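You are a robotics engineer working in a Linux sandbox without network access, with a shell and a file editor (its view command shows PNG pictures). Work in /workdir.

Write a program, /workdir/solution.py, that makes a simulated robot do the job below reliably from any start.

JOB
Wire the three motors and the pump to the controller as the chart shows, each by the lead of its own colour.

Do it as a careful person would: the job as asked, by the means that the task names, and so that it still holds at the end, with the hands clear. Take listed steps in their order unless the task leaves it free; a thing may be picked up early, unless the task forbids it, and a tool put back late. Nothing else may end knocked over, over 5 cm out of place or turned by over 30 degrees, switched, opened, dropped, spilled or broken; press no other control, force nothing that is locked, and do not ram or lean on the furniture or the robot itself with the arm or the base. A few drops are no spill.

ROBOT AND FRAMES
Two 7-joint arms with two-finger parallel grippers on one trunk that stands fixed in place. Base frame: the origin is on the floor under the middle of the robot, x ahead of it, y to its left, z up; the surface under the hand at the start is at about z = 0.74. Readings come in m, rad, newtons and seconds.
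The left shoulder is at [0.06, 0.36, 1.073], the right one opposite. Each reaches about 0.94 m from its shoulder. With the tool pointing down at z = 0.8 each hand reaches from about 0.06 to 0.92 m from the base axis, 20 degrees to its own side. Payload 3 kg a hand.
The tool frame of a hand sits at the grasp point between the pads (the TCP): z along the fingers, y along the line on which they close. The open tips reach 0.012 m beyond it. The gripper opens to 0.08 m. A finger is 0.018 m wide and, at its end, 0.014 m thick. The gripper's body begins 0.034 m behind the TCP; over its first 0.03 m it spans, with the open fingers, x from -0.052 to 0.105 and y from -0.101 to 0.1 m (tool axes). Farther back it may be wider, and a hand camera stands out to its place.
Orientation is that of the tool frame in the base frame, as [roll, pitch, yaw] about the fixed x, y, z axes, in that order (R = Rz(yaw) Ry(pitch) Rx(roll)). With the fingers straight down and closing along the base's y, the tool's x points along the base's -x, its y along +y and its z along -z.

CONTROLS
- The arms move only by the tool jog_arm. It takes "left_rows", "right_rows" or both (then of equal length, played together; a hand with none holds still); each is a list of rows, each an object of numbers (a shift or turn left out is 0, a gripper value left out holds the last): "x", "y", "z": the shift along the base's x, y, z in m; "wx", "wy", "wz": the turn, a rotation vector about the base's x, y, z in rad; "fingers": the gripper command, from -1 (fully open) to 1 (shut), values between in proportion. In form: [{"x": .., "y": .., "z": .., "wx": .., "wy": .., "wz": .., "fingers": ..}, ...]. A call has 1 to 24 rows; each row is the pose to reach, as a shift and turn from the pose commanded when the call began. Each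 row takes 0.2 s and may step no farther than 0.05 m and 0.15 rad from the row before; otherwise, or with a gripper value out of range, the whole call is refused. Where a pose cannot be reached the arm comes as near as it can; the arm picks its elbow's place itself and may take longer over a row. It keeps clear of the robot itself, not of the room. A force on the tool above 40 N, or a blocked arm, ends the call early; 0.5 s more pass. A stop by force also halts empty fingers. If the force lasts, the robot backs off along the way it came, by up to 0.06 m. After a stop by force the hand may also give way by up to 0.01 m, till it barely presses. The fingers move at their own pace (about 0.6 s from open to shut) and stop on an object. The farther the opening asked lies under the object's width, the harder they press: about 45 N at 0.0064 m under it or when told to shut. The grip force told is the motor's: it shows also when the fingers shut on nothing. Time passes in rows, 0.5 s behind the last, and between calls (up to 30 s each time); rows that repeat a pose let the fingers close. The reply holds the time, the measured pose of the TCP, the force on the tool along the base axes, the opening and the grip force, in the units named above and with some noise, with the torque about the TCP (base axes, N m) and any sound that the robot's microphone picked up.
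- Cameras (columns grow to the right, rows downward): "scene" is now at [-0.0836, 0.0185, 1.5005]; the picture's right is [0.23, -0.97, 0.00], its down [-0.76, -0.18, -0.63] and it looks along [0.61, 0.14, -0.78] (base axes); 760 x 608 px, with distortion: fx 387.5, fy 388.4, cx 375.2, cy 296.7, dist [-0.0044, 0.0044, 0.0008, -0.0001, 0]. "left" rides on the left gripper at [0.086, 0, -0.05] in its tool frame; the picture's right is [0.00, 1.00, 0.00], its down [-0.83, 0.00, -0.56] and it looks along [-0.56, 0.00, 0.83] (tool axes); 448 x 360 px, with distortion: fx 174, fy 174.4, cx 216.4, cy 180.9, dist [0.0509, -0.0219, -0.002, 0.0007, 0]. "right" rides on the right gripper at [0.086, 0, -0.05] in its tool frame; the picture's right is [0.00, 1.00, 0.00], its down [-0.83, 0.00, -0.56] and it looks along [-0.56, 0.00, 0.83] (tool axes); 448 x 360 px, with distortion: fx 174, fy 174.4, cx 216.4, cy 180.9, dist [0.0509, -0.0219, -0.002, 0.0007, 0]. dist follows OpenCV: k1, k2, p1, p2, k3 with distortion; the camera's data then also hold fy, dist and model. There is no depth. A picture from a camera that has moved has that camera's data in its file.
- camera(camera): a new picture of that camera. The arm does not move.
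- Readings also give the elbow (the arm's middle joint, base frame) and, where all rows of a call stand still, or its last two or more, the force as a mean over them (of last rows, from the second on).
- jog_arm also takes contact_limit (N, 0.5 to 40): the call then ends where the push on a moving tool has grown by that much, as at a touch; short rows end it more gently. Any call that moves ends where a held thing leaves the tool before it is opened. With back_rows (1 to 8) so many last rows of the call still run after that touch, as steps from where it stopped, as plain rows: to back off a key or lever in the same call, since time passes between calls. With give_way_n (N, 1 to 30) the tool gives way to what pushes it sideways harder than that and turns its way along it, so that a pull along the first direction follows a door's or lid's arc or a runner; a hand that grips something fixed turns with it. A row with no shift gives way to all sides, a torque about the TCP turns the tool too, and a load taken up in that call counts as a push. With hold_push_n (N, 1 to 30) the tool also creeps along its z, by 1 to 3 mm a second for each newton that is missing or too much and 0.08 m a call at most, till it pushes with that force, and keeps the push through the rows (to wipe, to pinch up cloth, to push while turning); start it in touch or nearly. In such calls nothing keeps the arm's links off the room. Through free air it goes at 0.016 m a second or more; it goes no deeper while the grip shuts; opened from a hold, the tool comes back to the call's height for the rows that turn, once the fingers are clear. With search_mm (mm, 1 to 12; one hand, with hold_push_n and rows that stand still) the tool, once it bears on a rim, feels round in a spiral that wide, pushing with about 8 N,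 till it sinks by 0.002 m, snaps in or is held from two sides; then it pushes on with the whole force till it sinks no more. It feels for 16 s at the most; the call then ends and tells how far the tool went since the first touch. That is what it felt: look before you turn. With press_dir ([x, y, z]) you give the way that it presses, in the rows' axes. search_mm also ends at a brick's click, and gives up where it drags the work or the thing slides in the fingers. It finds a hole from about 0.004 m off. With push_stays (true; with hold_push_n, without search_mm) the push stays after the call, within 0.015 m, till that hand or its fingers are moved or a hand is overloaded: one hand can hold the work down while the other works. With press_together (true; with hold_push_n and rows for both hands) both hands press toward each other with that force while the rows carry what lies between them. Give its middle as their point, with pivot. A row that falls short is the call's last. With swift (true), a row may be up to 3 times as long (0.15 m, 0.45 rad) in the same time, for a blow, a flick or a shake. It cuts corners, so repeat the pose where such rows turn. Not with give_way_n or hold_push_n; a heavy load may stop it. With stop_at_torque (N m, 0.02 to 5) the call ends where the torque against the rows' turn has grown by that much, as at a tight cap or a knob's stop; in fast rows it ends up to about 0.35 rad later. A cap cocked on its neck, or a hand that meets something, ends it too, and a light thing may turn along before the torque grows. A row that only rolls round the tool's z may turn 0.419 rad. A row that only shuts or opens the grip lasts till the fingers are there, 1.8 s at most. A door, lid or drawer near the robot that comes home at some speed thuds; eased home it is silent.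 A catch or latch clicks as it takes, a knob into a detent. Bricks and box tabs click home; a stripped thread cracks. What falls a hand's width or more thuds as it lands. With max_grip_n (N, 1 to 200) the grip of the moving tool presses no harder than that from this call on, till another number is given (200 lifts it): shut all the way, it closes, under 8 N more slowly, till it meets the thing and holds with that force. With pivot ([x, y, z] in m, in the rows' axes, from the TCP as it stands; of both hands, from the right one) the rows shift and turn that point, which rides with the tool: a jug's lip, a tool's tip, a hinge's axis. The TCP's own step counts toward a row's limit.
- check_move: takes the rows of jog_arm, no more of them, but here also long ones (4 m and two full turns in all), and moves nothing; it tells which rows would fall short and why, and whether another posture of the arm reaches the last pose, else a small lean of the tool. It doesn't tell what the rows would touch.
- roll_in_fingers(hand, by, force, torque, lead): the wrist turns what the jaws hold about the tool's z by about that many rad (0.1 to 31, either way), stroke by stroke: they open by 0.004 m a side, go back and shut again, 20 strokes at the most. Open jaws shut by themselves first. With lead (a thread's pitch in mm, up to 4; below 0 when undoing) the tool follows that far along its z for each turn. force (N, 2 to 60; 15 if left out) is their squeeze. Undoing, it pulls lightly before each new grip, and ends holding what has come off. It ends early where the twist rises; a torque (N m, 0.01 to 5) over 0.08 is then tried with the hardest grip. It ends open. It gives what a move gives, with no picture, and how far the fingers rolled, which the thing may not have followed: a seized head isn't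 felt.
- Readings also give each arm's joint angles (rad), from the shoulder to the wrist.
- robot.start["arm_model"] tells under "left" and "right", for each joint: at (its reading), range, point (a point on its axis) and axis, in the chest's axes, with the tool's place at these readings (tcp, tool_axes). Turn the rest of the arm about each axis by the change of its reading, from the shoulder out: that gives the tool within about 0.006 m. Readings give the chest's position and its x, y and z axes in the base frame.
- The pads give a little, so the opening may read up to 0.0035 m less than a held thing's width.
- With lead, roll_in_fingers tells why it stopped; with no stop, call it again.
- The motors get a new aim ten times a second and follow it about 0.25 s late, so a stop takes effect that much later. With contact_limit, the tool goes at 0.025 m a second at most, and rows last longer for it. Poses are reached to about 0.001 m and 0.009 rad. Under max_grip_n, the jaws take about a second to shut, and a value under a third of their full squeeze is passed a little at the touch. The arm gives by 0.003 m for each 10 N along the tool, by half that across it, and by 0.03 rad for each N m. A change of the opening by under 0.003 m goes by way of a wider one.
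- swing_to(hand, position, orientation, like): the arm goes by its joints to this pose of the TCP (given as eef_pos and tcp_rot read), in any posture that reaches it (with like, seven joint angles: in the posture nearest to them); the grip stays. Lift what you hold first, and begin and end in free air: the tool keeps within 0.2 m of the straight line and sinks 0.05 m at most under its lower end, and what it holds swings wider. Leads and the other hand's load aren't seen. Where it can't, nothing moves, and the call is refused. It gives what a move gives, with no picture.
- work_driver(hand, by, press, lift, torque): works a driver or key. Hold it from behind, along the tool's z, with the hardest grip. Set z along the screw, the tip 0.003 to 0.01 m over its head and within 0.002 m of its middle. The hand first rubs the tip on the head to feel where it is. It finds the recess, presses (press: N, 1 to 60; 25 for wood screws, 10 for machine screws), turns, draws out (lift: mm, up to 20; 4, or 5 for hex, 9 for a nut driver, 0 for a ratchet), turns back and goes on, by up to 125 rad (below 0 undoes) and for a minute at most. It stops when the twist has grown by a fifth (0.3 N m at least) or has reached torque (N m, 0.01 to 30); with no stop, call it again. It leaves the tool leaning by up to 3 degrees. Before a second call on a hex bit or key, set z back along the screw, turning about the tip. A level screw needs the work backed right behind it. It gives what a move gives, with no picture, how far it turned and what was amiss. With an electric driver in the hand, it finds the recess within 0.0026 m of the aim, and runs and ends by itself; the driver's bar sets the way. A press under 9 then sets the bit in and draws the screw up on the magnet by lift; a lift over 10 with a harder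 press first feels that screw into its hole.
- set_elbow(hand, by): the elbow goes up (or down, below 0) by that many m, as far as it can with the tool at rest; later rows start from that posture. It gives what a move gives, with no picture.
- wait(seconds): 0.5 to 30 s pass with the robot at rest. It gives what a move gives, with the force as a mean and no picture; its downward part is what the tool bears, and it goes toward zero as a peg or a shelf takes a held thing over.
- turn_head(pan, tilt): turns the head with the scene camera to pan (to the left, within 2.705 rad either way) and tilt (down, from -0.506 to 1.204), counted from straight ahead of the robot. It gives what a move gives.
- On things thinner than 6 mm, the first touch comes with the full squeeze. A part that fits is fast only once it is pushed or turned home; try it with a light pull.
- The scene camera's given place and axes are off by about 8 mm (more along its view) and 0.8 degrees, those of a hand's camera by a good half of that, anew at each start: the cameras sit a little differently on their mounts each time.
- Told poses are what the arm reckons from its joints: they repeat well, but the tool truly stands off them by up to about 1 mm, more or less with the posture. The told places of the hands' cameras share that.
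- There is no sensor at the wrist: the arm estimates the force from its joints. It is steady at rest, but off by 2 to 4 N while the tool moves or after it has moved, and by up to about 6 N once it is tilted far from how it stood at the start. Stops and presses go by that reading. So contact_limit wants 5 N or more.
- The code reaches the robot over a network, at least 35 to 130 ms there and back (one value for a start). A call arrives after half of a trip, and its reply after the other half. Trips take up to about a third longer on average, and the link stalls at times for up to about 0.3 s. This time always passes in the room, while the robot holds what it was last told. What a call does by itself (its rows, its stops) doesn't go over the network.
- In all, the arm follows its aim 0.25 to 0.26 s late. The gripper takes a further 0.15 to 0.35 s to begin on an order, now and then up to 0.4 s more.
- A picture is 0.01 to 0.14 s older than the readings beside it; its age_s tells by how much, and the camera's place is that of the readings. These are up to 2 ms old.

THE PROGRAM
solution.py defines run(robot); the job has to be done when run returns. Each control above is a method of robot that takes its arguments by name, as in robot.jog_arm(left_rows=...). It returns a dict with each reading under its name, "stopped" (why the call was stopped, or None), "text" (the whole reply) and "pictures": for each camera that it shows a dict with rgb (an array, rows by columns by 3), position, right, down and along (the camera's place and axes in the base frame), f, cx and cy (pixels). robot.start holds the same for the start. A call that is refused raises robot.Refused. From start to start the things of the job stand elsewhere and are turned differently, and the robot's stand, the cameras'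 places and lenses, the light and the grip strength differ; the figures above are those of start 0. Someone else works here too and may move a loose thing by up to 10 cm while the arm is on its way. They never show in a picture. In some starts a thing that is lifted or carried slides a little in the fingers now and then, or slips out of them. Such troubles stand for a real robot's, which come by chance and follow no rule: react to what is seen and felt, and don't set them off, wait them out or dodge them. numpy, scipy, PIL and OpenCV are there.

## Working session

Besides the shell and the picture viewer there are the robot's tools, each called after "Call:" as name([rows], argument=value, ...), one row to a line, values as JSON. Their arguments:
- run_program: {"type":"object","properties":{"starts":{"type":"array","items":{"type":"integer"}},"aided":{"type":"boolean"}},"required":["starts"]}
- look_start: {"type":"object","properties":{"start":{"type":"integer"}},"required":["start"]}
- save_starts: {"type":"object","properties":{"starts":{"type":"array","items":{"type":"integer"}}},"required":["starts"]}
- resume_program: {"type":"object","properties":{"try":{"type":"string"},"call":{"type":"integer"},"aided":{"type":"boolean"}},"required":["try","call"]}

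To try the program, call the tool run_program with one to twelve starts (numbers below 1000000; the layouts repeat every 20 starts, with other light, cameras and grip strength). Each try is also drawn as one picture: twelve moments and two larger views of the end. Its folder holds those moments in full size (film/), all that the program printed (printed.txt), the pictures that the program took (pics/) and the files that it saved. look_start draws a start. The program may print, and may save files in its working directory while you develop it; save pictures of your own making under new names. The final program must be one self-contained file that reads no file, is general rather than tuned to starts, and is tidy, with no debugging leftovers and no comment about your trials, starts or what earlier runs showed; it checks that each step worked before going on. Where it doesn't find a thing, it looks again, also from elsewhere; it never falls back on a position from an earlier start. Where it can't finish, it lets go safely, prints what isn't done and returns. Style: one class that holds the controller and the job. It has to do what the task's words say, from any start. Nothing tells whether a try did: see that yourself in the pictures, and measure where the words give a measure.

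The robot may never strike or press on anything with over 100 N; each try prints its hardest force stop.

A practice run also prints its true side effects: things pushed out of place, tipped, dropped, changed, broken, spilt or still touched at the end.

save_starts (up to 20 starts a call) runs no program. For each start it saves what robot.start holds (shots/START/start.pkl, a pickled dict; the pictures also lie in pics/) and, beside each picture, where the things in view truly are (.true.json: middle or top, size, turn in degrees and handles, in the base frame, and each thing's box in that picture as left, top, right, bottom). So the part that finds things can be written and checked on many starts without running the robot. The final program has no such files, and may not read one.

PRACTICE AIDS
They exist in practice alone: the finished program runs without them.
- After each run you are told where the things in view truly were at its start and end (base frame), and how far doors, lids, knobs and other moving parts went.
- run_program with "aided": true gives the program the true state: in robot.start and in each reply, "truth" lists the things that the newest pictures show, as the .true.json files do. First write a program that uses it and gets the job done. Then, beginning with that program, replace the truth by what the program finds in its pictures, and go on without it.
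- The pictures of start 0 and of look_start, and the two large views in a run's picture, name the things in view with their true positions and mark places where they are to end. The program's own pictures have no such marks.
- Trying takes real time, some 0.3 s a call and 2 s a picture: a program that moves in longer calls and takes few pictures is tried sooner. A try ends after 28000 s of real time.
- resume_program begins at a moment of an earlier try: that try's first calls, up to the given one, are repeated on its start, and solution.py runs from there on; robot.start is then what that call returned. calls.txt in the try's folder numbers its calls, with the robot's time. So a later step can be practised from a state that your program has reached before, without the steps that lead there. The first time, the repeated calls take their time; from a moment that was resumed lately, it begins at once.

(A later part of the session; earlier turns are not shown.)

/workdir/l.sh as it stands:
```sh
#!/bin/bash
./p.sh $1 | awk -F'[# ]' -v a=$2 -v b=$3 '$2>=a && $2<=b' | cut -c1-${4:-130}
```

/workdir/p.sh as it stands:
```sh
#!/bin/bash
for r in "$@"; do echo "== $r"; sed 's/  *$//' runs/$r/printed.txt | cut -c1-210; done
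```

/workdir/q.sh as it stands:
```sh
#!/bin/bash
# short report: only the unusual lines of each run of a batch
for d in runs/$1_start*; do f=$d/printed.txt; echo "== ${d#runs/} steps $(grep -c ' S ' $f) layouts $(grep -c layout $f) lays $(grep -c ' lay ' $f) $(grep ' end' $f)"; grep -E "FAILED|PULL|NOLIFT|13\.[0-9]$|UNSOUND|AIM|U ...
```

Call:
run_program(starts=[172,173,174,175,176,177,178,179,180,188,190,195])

```text
start 172: the program ran to its end; ended at 594 s after 337 calls; force stops 0; side effects: none; picture: runs/038_start172/film.png
truly, at the start (base frame, m): red lead middle [0.317, 0.286, 0.742]; red plug middle [0.369, 0.153, 0.747], turned -150.0 degrees; red plug middle [0.407, 0.175, 0.747], turned -150.0 degrees; blue lead middle [0.412, -0.198, 0.742]; blue plug middle [0.459, -0.063, 0.747], turned -28.0 degrees; blue plug middle [0.498, -0.084, 0.747], turned -28.0 degrees; yellow lead middle [0.445, 0.206, 0.742]; yellow plug middle [0.438, 0.063, 0.747], turned -174.0 degrees; yellow plug middle [0.482, 0.068, 0.747], turned -174.0 degrees; green lead middle [0.384, -0.124, 0.743]; green plug middle [0.416, -0.002, 0.747], turned 3.0 degrees; green plug middle [0.46, 0.001, 0.747], turned 3.0 degrees
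truly, at the end (base frame, m): red lead middle [0.447, 0.166, 0.757]; red plug middle [0.568, 0.028, 0.786], turned -91.0 degrees; red plug middle [0.568, 0.3, 0.785], turned -90.0 degrees; blue lead middle [0.44, 0.076, 0.759]; blue plug middle [0.568, 0.19, 0.785], turned -90.0 degrees; blue plug middle [0.568, -0.044, 0.784], turned -90.0 degrees; yellow lead middle [0.44, -0.053, 0.757]; yellow plug middle [0.568, -0.17, 0.785], turned -90.0 degrees; yellow plug middle [0.568, 0.064, 0.785], turned -88.0 degrees; green lead middle [0.446, -0.126, 0.759]; green plug middle [0.567, -0.008, 0.785], turned -91.0 degrees; green plug middle [0.568, -0.28, 0.785], turned -91.0 degrees; nylon roller middle [0.665, 0.73, 0.756], turned -90.0 degrees; nylon roller middle [0.665, 0.77, 0.756], turned -90.0 degrees

start 173: the program ran to its end; ended at 527 s after 309 calls; force stops 0; side effects: none; picture: runs/038_start173/film.png
truly, at the start (base frame, m): red lead middle [0.457, 0.27, 0.742]; red plug middle [0.447, 0.127, 0.747], turned -175.0 degrees; red plug middle [0.49, 0.131, 0.747], turned -175.0 degrees; blue lead middle [0.603, -0.155, 0.742]; blue plug middle [0.545, -0.031, 0.747], turned 28.0 degrees; blue plug middle [0.584, -0.01, 0.747], turned 28.0 degrees; yellow lead middle [0.544, 0.205, 0.742]; yellow plug middle [0.501, 0.065, 0.747], turned -172.0 degrees; yellow plug middle [0.545, 0.071, 0.747], turned -172.0 degrees; green lead middle [0.404, -0.161, 0.74]; green plug middle [0.444, -0.024, 0.747], turned -25.0 degrees; green plug middle [0.484, -0.043, 0.747], turned -25.0 degrees
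truly, at the end (base frame, m): red lead middle [0.547, 0.214, 0.759]; red plug middle [0.668, 0.078, 0.785], turned -90.0 degrees; red plug middle [0.668, 0.349, 0.786], turned -89.0 degrees; blue lead middle [0.541, 0.132, 0.757]; blue plug middle [0.668, 0.24, 0.785], turned -90.0 degrees; blue plug middle [0.668, 0.006, 0.785], turned -91.0 degrees; yellow lead middle [0.542, 0.007, 0.756]; yellow plug middle [0.668, -0.12, 0.785], turned -90.0 degrees; yellow plug middle [0.668, 0.114, 0.785], turned -90.0 degrees; green lead middle [0.598, -0.092, 0.76]; green plug middle [0.668, 0.042, 0.785], turned -90.0 degrees; green plug middle [0.668, -0.23, 0.785], turned -90.0 degrees

start 174: the program ran to its end; ended at 806 s after 430 calls; force stops 0; side effects: none; picture: runs/038_start174/film.png
truly, at the start (base frame, m): red lead middle [0.543, 0.232, 0.742]; red plug middle [0.532, 0.09, 0.747], turned -175.0 degrees; red plug middle [0.576, 0.093, 0.747], turned -175.0 degrees; blue lead middle [0.656, -0.308, 0.742]; blue plug middle [0.645, -0.165, 0.747], turned -4.0 degrees; blue plug middle [0.689, -0.168, 0.747], turned -4.0 degrees; yellow lead middle [0.618, 0.136, 0.742]; yellow plug middle [0.563, 0.002, 0.747], turned 173.0 degrees; yellow plug middle [0.607, -0.003, 0.747], turned 173.0 degrees; green lead middle [0.515, -0.334, 0.742]; green plug middle [0.514, -0.191, 0.747], turned -9.0 degrees; green plug middle [0.558, -0.197, 0.747], turned -9.0 degrees
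truly, at the end (base frame, m): red lead middle [0.596, 0.114, 0.76]; red plug middle [0.718, -0.022, 0.785], turned -91.0 degrees; red plug middle [0.718, 0.25, 0.785], turned -89.0 degrees; blue lead middle [0.591, 0.026, 0.759]; blue plug middle [0.718, 0.14, 0.785], turned -90.0 degrees; blue plug middle [0.718, -0.094, 0.785], turned -90.0 degrees; yellow lead middle [0.591, -0.095, 0.758]; yellow plug middle [0.718, -0.22, 0.785], turned -90.0 degrees; yellow plug middle [0.718, 0.014, 0.785], turned -90.0 degrees; green lead middle [0.596, -0.192, 0.759]; green plug middle [0.718, -0.058, 0.785], turned -90.0 degrees; green plug middle [0.718, -0.33, 0.785], turned -91.0 degrees

start 175: the program ran to its end; ended at 759 s after 399 calls; force stops 0; side effects: none; picture: runs/038_start175/film.png
truly, at the start (base frame, m): red lead middle [0.5, 0.264, 0.743]; red plug middle [0.472, 0.129, 0.747], turned -173.0 degrees; red plug middle [0.519, 0.118, 0.747], turned 178.0 degrees; blue lead middle [0.566, -0.084, 0.742]; blue plug middle [0.596, 0.057, 0.747], turned -15.0 degrees; blue plug middle [0.635, 0.038, 0.747], turned -18.0 degrees; yellow lead middle [0.466, 0.324, 0.744]; yellow plug middle [0.537, 0.205, 0.749], turned -139.0 degrees; yellow plug middle [0.574, 0.223, 0.747], turned -144.0 degrees; green lead middle [0.501, -0.153, 0.743]; green plug middle [0.491, -0.01, 0.747], turned 1.0 degrees; green plug middle [0.513, -0.013, 0.747], turned 2.0 degrees
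truly, at the end (base frame, m): red lead middle [0.548, 0.269, 0.755]; red plug middle [0.668, 0.128, 0.785], turned -90.0 degrees; red plug middle [0.668, 0.4, 0.785], turned -90.0 degrees; blue lead middle [0.545, 0.158, 0.76]; blue plug middle [0.668, 0.29, 0.785], turned -90.0 degrees; blue plug middle [0.668, 0.056, 0.785], turned -90.0 degrees; yellow lead middle [0.553, 0.088, 0.763]; yellow plug middle [0.668, -0.07, 0.785], turned -90.0 degrees; yellow plug middle [0.667, 0.165, 0.784], turned -92.0 degrees; green lead middle [0.547, -0.043, 0.757]; green plug middle [0.667, 0.093, 0.784], turned -93.0 degrees; green plug middle [0.668, -0.18, 0.785], turned -91.0 degrees

start 176: the program ran to its end; ended at 584 s after 345 calls; force stops 0; side effects: none; picture: runs/038_start176/film.png
truly, at the start (base frame, m): red lead middle [0.473, 0.138, 0.742]; red plug middle [0.513, 0.001, 0.747], turned -155.0 degrees; red plug middle [0.553, 0.02, 0.747], turned -155.0 degrees; blue lead middle [0.609, -0.249, 0.742]; blue plug middle [0.644, -0.11, 0.747], turned -23.0 degrees; blue plug middle [0.684, -0.127, 0.747], turned -23.0 degrees; yellow lead middle [0.677, 0.211, 0.742]; yellow plug middle [0.642, 0.072, 0.747], turned 175.0 degrees; yellow plug middle [0.686, 0.068, 0.747], turned 175.0 degrees; green lead middle [0.481, -0.304, 0.742]; green plug middle [0.527, -0.168, 0.747], turned -28.0 degrees; green plug middle [0.566, -0.189, 0.747], turned -28.0 degrees
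truly, at the end (base frame, m): red lead middle [0.598, 0.112, 0.755]; red plug middle [0.718, -0.023, 0.785], turned -88.0 degrees; red plug middle [0.718, 0.25, 0.785], turned -89.0 degrees; blue lead middle [0.591, 0.021, 0.756]; blue plug middle [0.717, 0.14, 0.785], turned -90.0 degrees; blue plug middle [0.718, -0.094, 0.785], turned -90.0 degrees; yellow lead middle [0.59, -0.106, 0.759]; yellow plug middle [0.718, -0.22, 0.785], turned -90.0 degrees; yellow plug middle [0.718, 0.014, 0.785], turned -90.0 degrees; green lead middle [0.596, -0.193, 0.759]; green plug middle [0.718, -0.058, 0.785], turned -90.0 degrees; green plug middle [0.718, -0.33, 0.785], turned -91.0 degrees

start 177: the program ran to its end; ended at 630 s after 345 calls; force stops 0; side effects: none; picture: runs/038_start177/film.png
truly, at the start (base frame, m): red lead middle [0.312, 0.215, 0.742]; red plug middle [0.347, 0.076, 0.747], turned -157.0 degrees; red plug middle [0.387, 0.093, 0.747], turned -157.0 degrees; blue lead middle [0.43, -0.265, 0.742]; blue plug middle [0.455, -0.124, 0.747], turned -19.0 degrees; blue plug middle [0.496, -0.138, 0.747], turned -19.0 degrees; yellow lead middle [0.515, 0.121, 0.742]; yellow plug middle [0.461, -0.005, 0.747], turned 154.0 degrees; yellow plug middle [0.5, -0.024, 0.747], turned 154.0 degrees; green lead middle [0.394, -0.152, 0.742]; green plug middle [0.368, -0.021, 0.747], turned 19.0 degrees; green plug middle [0.409, -0.007, 0.747], turned 19.0 degrees
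truly, at the end (base frame, m): red lead middle [0.447, 0.116, 0.757]; red plug middle [0.568, -0.022, 0.785], turned -90.0 degrees; red plug middle [0.568, 0.25, 0.785], turned -89.0 degrees; blue lead middle [0.44, 0.027, 0.757]; blue plug middle [0.568, 0.14, 0.785], turned -91.0 degrees; blue plug middle [0.567, -0.094, 0.783], turned -90.0 degrees; yellow lead middle [0.442, -0.114, 0.757]; yellow plug middle [0.568, -0.22, 0.785], turned -90.0 degrees; yellow plug middle [0.568, 0.014, 0.785], turned -90.0 degrees; green lead middle [0.447, -0.185, 0.758]; green plug middle [0.568, -0.058, 0.785], turned -90.0 degrees; green plug middle [0.568, -0.33, 0.785], turned -91.0 degrees; nylon roller middle [0.665, 0.68, 0.756], turned -90.0 degrees; nylon roller middle [0.665, 0.72, 0.756], turned -90.0 degrees

start 178: the program ran to its end; ended at 647 s after 382 calls; force stops 0; side effects: none; picture: runs/038_start178/film.png
truly, at the start (base frame, m): red lead middle [0.503, 0.119, 0.742]; red plug middle [0.513, -0.023, 0.747], turned -167.0 degrees; red plug middle [0.556, -0.013, 0.747], turned -167.0 degrees; blue lead middle [0.663, -0.311, 0.742]; blue plug middle [0.604, -0.188, 0.747], turned 29.0 degrees; blue plug middle [0.642, -0.167, 0.747], turned 29.0 degrees; yellow lead middle [0.696, 0.082, 0.742]; yellow plug middle [0.643, -0.041, 0.747], turned 149.0 degrees; yellow plug middle [0.681, -0.064, 0.747], turned 149.0 degrees; green lead middle [0.506, -0.316, 0.742]; green plug middle [0.495, -0.174, 0.747], turned -4.0 degrees; green plug middle [0.539, -0.177, 0.747], turned -4.0 degrees
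truly, at the end (base frame, m): red lead middle [0.599, 0.067, 0.755]; red plug middle [0.718, -0.073, 0.785], turned -88.0 degrees; red plug middle [0.718, 0.2, 0.785], turned -90.0 degrees; blue lead middle [0.592, -0.017, 0.757]; blue plug middle [0.718, 0.09, 0.785], turned -90.0 degrees; blue plug middle [0.718, -0.144, 0.785], turned -89.0 degrees; yellow lead middle [0.592, -0.168, 0.759]; yellow plug middle [0.718, -0.27, 0.785], turned -90.0 degrees; yellow plug middle [0.718, -0.036, 0.785], turned -90.0 degrees; green lead middle [0.596, -0.244, 0.76]; green plug middle [0.718, -0.108, 0.785], turned -90.0 degrees; green plug middle [0.718, -0.38, 0.785], turned -90.0 degrees

start 179: the program ran to its end; ended at 1314 s after 766 calls; force stops 0; side effects: none; picture: runs/038_start179/film.png
truly, at the start (base frame, m): red lead middle [0.522, 0.223, 0.742]; red plug middle [0.454, 0.097, 0.747], turned 160.0 degrees; red plug middle [0.496, 0.082, 0.747], turned 160.0 degrees; blue lead middle [0.624, -0.187, 0.742]; blue plug middle [0.57, -0.061, 0.747], turned 27.0 degrees; blue plug middle [0.609, -0.041, 0.747], turned 27.0 degrees; yellow lead middle [0.661, 0.158, 0.769]; yellow plug middle [0.586, 0.044, 0.747], turned 160.0 degrees; yellow plug middle [0.628, 0.029, 0.747], turned 160.0 degrees; green lead middle [0.415, -0.124, 0.742]; green plug middle [0.439, 0.017, 0.747], turned -19.0 degrees; green plug middle [0.481, 0.003, 0.747], turned -19.0 degrees
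truly, at the end (base frame, m): red lead middle [0.547, 0.164, 0.758]; red plug middle [0.668, 0.028, 0.785], turned -91.0 degrees; red plug middle [0.668, 0.3, 0.785], turned -90.0 degrees; blue lead middle [0.543, 0.053, 0.758]; blue plug middle [0.668, 0.19, 0.785], turned -90.0 degrees; blue plug middle [0.668, -0.044, 0.785], turned -89.0 degrees; yellow lead middle [0.527, -0.136, 0.752]; yellow plug middle [0.668, -0.17, 0.785], turned -91.0 degrees; yellow plug middle [0.457, 0.01, 0.751], turned 45.0 degrees; green lead middle [0.547, -0.13, 0.76]; green plug middle [0.668, -0.008, 0.785], turned -90.0 degrees; green plug middle [0.668, -0.279, 0.785], turned -91.0 degrees

start 180: the program ran to its end; ended at 596 s after 339 calls; force stops 0; side effects: none; picture: runs/038_start180/film.png
truly, at the start (base frame, m): red lead middle [0.493, 0.387, 0.743]; red plug middle [0.436, 0.263, 0.747], turned 170.0 degrees; red plug middle [0.464, 0.244, 0.748], turned 154.0 degrees; blue lead middle [0.591, -0.154, 0.742]; blue plug middle [0.543, -0.019, 0.747], turned 11.0 degrees; blue plug middle [0.587, -0.011, 0.747], turned 11.0 degrees; yellow lead middle [0.548, 0.271, 0.743]; yellow plug middle [0.61, 0.141, 0.747], turned -148.0 degrees; yellow plug middle [0.645, 0.168, 0.747], turned -145.0 degrees; green lead middle [0.41, 0.005, 0.741]; green plug middle [0.465, 0.137, 0.747], turned -32.0 degrees; green plug middle [0.503, 0.114, 0.747], turned -32.0 degrees
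truly, at the end (base frame, m): red lead middle [0.553, 0.255, 0.76]; red plug middle [0.668, 0.128, 0.785], turned 90.0 degrees; red plug middle [0.668, 0.4, 0.785], turned -89.0 degrees; blue lead middle [0.539, 0.175, 0.761]; blue plug middle [0.668, 0.29, 0.785], turned -90.0 degrees; blue plug middle [0.668, 0.056, 0.785], turned -90.0 degrees; yellow lead middle [0.541, 0.046, 0.754]; yellow plug middle [0.668, -0.07, 0.785], turned -90.0 degrees; yellow plug middle [0.667, 0.164, 0.784], turned -89.0 degrees; green lead middle [0.546, -0.041, 0.759]; green plug middle [0.668, 0.092, 0.785], turned -90.0 degrees; green plug middle [0.668, -0.18, 0.785], turned -91.0 degrees

start 188: the program ran to its end; ended at 1086 s after 650 calls; force stops 0; side effects: none; picture: runs/038_start188/film.png
truly, at the start (base frame, m): red lead middle [0.493, 0.288, 0.743]; red plug middle [0.406, 0.175, 0.747], turned 151.0 degrees; red plug middle [0.445, 0.153, 0.747], turned 151.0 degrees; blue lead middle [0.528, -0.069, 0.742]; blue plug middle [0.557, 0.071, 0.747], turned -20.0 degrees; blue plug middle [0.598, 0.055, 0.747], turned -21.0 degrees; yellow lead middle [0.562, 0.362, 0.743]; yellow plug middle [0.557, 0.22, 0.747], turned -177.0 degrees; yellow plug middle [0.6, 0.223, 0.747], turned -173.0 degrees; green lead middle [0.436, -0.159, 0.742]; green plug middle [0.432, -0.016, 0.747], turned -7.0 degrees; green plug middle [0.476, -0.021, 0.747], turned -7.0 degrees
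truly, at the end (base frame, m): red lead middle [0.57, 0.267, 0.758]; red plug middle [0.618, 0.128, 0.785], turned 90.0 degrees; red plug middle [0.618, 0.4, 0.785], turned -90.0 degrees; blue lead middle [0.491, 0.173, 0.758]; blue plug middle [0.618, 0.29, 0.785], turned -90.0 degrees; blue plug middle [0.618, 0.056, 0.785], turned -90.0 degrees; yellow lead middle [0.558, 0.081, 0.769]; yellow plug middle [0.618, -0.07, 0.785], turned -90.0 degrees; yellow plug middle [0.618, 0.164, 0.785], turned -91.0 degrees; green lead middle [0.498, -0.056, 0.756]; green plug middle [0.617, 0.092, 0.784], turned -89.0 degrees; green plug middle [0.618, -0.18, 0.785], turned -90.0 degrees

start 190: the program ran to its end; ended at 797 s after 431 calls; force stops 0; side effects: none; picture: runs/038_start190/film.png
truly, at the start (base frame, m): red lead middle [0.64, 0.197, 0.743]; red plug middle [0.555, 0.077, 0.747], turned 151.0 degrees; red plug middle [0.597, 0.065, 0.747], turned 155.0 degrees; blue lead middle [0.741, -0.228, 0.742]; blue plug middle [0.684, -0.107, 0.747], turned 32.0 degrees; blue plug middle [0.721, -0.083, 0.747], turned 32.0 degrees; yellow lead middle [0.698, 0.137, 0.743]; yellow plug middle [0.662, 0.0, 0.747], turned 173.0 degrees; yellow plug middle [0.705, -0.007, 0.747], turned 173.0 degrees; green lead middle [0.601, -0.214, 0.742]; green plug middle [0.581, -0.073, 0.747], turned -1.0 degrees; green plug middle [0.625, -0.073, 0.747], turned -1.0 degrees
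truly, at the end (base frame, m): red lead middle [0.648, 0.152, 0.765]; red plug middle [0.768, 0.3, 0.785], turned 90.0 degrees; red plug middle [0.768, 0.028, 0.785], turned -90.0 degrees; blue lead middle [0.642, 0.084, 0.758]; blue plug middle [0.768, 0.19, 0.785], turned -90.0 degrees; blue plug middle [0.768, -0.044, 0.785], turned -90.0 degrees; yellow lead middle [0.643, -0.051, 0.755]; yellow plug middle [0.768, -0.17, 0.785], turned -90.0 degrees; yellow plug middle [0.768, 0.064, 0.785], turned -89.0 degrees; green lead middle [0.647, -0.143, 0.758]; green plug middle [0.768, -0.008, 0.785], turned -90.0 degrees; green plug middle [0.768, -0.28, 0.785], turned -90.0 degrees

start 195: the program ran to its end; ended at 779 s after 442 calls; force stops 0; side effects: none; picture: runs/038_start195/film.png
truly, at the start (base frame, m): red lead middle [0.5, 0.264, 0.743]; red plug middle [0.472, 0.129, 0.747], turned -173.0 degrees; red plug middle [0.519, 0.118, 0.747], turned 178.0 degrees; blue lead middle [0.566, -0.084, 0.742]; blue plug middle [0.596, 0.057, 0.747], turned -15.0 degrees; blue plug middle [0.635, 0.038, 0.747], turned -18.0 degrees; yellow lead middle [0.466, 0.324, 0.744]; yellow plug middle [0.537, 0.205, 0.749], turned -139.0 degrees; yellow plug middle [0.574, 0.223, 0.747], turned -144.0 degrees; green lead middle [0.501, -0.153, 0.743]; green plug middle [0.491, -0.01, 0.747], turned 1.0 degrees; green plug middle [0.513, -0.013, 0.747], turned 2.0 degrees
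truly, at the end (base frame, m): red lead middle [0.548, 0.272, 0.756]; red plug middle [0.668, 0.128, 0.785], turned -90.0 degrees; red plug middle [0.668, 0.4, 0.785], turned -90.0 degrees; blue lead middle [0.541, 0.176, 0.758]; blue plug middle [0.668, 0.29, 0.785], turned -90.0 degrees; blue plug middle [0.668, 0.056, 0.785], turned -90.0 degrees; yellow lead middle [0.541, 0.045, 0.755]; yellow plug middle [0.668, -0.07, 0.785], turned -91.0 degrees; yellow plug middle [0.667, 0.163, 0.784], turned -88.0 degrees; green lead middle [0.547, -0.043, 0.757]; green plug middle [0.668, 0.092, 0.784], turned -90.0 degrees; green plug middle [0.668, -0.18, 0.785], turned -91.0 degrees
```

```bash
cd /workdir; ./q.sh 038 | grep -v SWING
```

```text
== 038_start172 steps 9 layouts 3 lays 1 #337 end
#286   UNSOUND f0.79[-2.6 0.4 4.2 -3] (175,-4,72)
== 038_start173 steps 9 layouts 3 lays 1 #201    ~ None ['SHORT row 2 (row 2: joint 1, 7 at its end (1 is at the shoulder); short by 0.003 m and 0.105 rad)'] (159,-84,218)
#202    ~ None ['SHORT row 1 (row 1: joint 1, 7 at its end (1 is at the shoulder); short by 0.018 m and 0.087 rad)'] (159,-85,217)
#309 end
#155   UNSOUND f0.78[1.2 -0.3 2.8 20] (166,-19,72)
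#201    ~ None ['SHORT row 2 (row 2: joint 1, 7 at its end (1 is at the shoulder); short by 0.003 m and 0.105 rad)'] (159,-84,218)
#202    ~ None ['SHORT row 1 (row 1: joint 1, 7 at its end (1 is at the shoulder); short by 0.018 m and 0.087 rad)'] (159,-85,217)
#251    ~ touch  (179,14,19)
== 038_start174 steps 11 layouts 2 lays 1 #430 end
#261  NOLIFT 3
#280  PULL blue
#280  PULL False (110,0)
#280  UNPLUG blue
#286    ~ None ['heard: pop'] (31,179,53)
#289  NOLIFT 3
#325  PULL blue
#325  PULL False (110,0)
#325  UNPLUG blue
#334    ~ None ['heard: pop'] (32,-54,53)
== 038_start175 steps 13 layouts 2 lays 4 #399 end
#304  NOLIFT 3
#320  PULL blue
#326  PULL True (198,-31)
#342   UNSOUND f0.57 SNAG[1.2 -0.3 -1.0 7] (83,-19,82)
== 038_start176 steps 11 layouts 4 lays 3 #345 end
#186    ~ the held thing left the tool; the commanded pose is now the  ['heard: thud'] (168,-143,177)
== 038_start177 steps 10 layouts 3 lays 2 #345 end
#303   UNSOUND f0.65[7.8 -0.1 7.0 -1] (157,-17,70)
== 038_start178 steps 11 layouts 3 lays 3 #382 end
#65    ~ the held thing left the tool; the commanded pose is now the   (109,255,79)
== 038_start179 steps 27 layouts 4 lays 7 #766 end
#124  grasp y R t0 ti0.18 op24 c1.7 (144,101) 13.2
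#147  grasp y R t0 ti0.18 c0.0 (131,49) 13.4
#159  UNPLUG yellow
#163    ~ None ['heard: pop'] (32,-178,54)
#206  grasp y R t0 ti0.18 c0.0 (186,-156) 13.2
#228  grasp y R t0 ti0.18 c0.0 (144,-219) 13.2
#235  UNPLUG yellow
#240    ~ None ['heard: pop'] (33,55,54)
#282  grasp y R t0 ti0.18 c0.0 (153,-49) 13.2
#300  grasp y R t0 ti0.18 c0.0 (127,60) 13.2
#511  UNPLUG yellow
== 038_start180 steps 10 layouts 2 lays 2 #339 end
#275    ~ touch  (135,-135,18)
== 038_start188 steps 18 layouts 3 lays 5 #650 end
#223  grasp y R t0 ti0.18 c0.0 (173,-59) 13.5
#248  grasp y R t0 ti0.18 c0.0 (143,56) 13.5
#262  UNPLUG yellow
#268    ~ None ['heard: pop'] (31,-179,54)
#317  grasp y R t0 ti0.05 fl5 c2.7 (206,-114) 13.5
#360  grasp y R t0 ti0.18 c0.0 (147,-161) 13.5
#371  UNPLUG yellow
#376    ~ None ['heard: pop'] (31,54,53)
#377  NOLIFT 1
#423  grasp y L t0 ti0.05 fl5 c1.9 (158,-212) 13.5
#424    ~ None ['heard: pop'] (210,-259,88)
== 038_start190 steps 10 layouts 3 lays 1 #431 end
#245 S b(58,-94)122 b(95,-118)124 MISSING
#245  PULL red
#245  PULL False (150,-90)
#245  UNPLUG red
#251    ~ None ['heard: pop'] (32,290,54)
== 038_start195 steps 15 layouts 3 lays 4 #442 end
#215  AIM not seen r(167,6)-112/1.03
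#224  PULL red
#226    ~ touch  (166,43,16)
#230  grasp r L t0 ti0.00 op24 c2.0 (167,43) FAILED -1.0
#230  PULL False (166,43)
#235  AIM not seen r(167,6)-112/1.02
#241  PULL red
#243    ~ touch  (143,100,17)
#248  grasp r L t180 s0.70 ti-0.25 op34 c2.7 (143,100) FAILED 0.0
#248  PULL False (143,100)
#326  PULL blue
```

```bash
cd /workdir && cp -r src src_038 && wc -l src/*.py && ./l.sh 038_start179 0 400 200 | grep -v SWING | head -150
```

```text
   474 src/a_vision.py
   385 src/b_control.py
   645 src/c_job.py
    93 src/x_cal.py
    85 src/x_dev.py
   109 src/x_ex2.py
   103 src/x_exp.py
     8 src/x_peek.py
   106 src/x_res.py
    28 src/x_survey.py
    19 src/x_wrist.py
     4 src/z_run.py
  2059 total
== 038_start179
#55 stand [0.68 0.01 0.74] 0.15 L-R [-0.1 -1.5 -1.1]
#58 S b(110,-72)118 b(71,-52)116 g(198,-7)72 g(239,8)72 r(183,72)-112 r(224,87)-114 y(52,19)-108 y(93,34)-110
#64  grasp y L t90 ti0.00 fl11 op38 c2.0 (93,34) 22.8
#66  lay (136,23)
#73 S b(110,-72)118 b(71,-52)118 g(198,-7)72 g(240,7)74 r(183,72)-112 r(225,87)-114 y(136,22)-116 y(52,18)-110
#82  grasp y R t180 ti-0.30 c0.8 (132,30) 17.0
#84  layout (150,134)
#100   push [-1.2 -0.3 -0.4] f0.91[0.9 0.2 -0.3 1] q 0.0 -0.5
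#116 S b(109,-71)116 b(70,-51)114 g(198,-6)72 g(239,8)72 r(224,88)-110 r(182,73)-112 y(143,103)94/1.12
#124  grasp y R t0 ti0.18 op24 c1.7 (144,101) 13.2
#126  lay (125,34)
#139 S b(108,-71)120 b(69,-50)120 g(239,8)74 g(198,-7)68 r(224,88)-110 r(182,73)-112 y(126,48)26
#147  grasp y R t0 ti0.18 c0.0 (131,49) 13.4
#159 S b(108,-71)120 b(69,-51)118 g(239,8)72 g(198,-7)70 r(224,88)-110 r(182,73)-112 y(128,49)32
#159  UNPLUG yellow
#162  grasp y R t0 ti0.18 op23 c0.0 (16,-179) 17.0
#163    ~ None ['heard: pop'] (32,-178,54)
#164  layout (170,-199)
#178   push [0.7 0.3 0.3] f0.61[-0.8 -0.3 -0.1 -1] q -0.6 0.6
#187 I . . . . . y1.10 . . latched 1
#197 S b(109,-71)116 b(71,-51)114 g(194,-7)72 g(239,8)72 r(223,88)-110 r(182,73)-112 y(183,-159)-72
#206  grasp y R t0 ti0.18 c0.0 (186,-156) 13.2
#207  lay (145,-219)
#215 I . . . . . y1.11 . . latched 1
#218 S b(108,-71)120 b(69,-51)118 g(195,-8)72 g(239,8)72 r(183,73)-112 r(225,87)-110 y(140,-221)-10
#228  grasp y R t0 ti0.18 c0.0 (144,-219) 13.2
#235 S b(108,-71)120 b(69,-51)118 g(194,-8)72 g(239,8)74 r(183,73)-112 r(225,88)-114 y(140,-221)-10
#235  UNPLUG yellow
#239  grasp y R t0 ti0.18 op23 c0.0 (17,54) 17.0
#240    ~ None ['heard: pop'] (33,55,54)
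#241  layout (150,-6)
#257   push [0.3 -0.8 1.3] f0.49[1.4 -0.1 -2.5 7] q -0.2 0.2
#263 I . y1.11 . . . . . . latched 1
#274 S b(109,-71)116 b(70,-51)114 g(194,-8)72 g(239,7)72 r(223,88)-110 r(182,73)-112 y(151,-46)94/1.14
#282  grasp y R t0 ti0.18 c0.0 (153,-49) 13.2
#283  lay (125,54)
#294 S b(108,-71)120 b(69,-51)118 g(191,-10)66 g(240,8)72 r(224,88)-110 r(182,73)-112 y(124,60)36
#300  grasp y R t0 ti0.18 c0.0 (127,60) 13.2
#310 S b(108,-70)120 b(69,-50)118 g(189,-12)66 g(239,8)74 r(182,73)-112 r(224,88)-108 y(123,59)40
#321  grasp r L t0 ti0.18 c0.0 (182,77) 17.0
#330   push [1.4 0.5 -0.6] f0.69[-1.0 0.2 -0.7 0] q -0.6 0.9
#340 S b(110,-72)118 b(71,-52)116 g(190,-13)62 g(240,7)72 r(214,134)-76 y(125,58)36
#346  grasp r L t0 ti0.18 c0.0 (214,139) 17.0
#355   push [-0.0 -0.1 0.4] f0.82[-1.2 0.1 -3.5 -7] q -0.1 0.0
#363 S b(110,-72)118 b(71,-52)118 g(190,-13)64 g(240,8)72 y(125,58)36
#374  grasp b L t90 ti0.00 fl11 op38 c2.0 (110,-72) 22.8
#376  lay (149,-94)
#392 S b(149,-95)134 b(71,-53)114 g(190,-13)64 g(240,8)72 y(125,58)36/1.14
#400  grasp b L t180 ti-0.30 c0.8 (145,-100) 17.0
```

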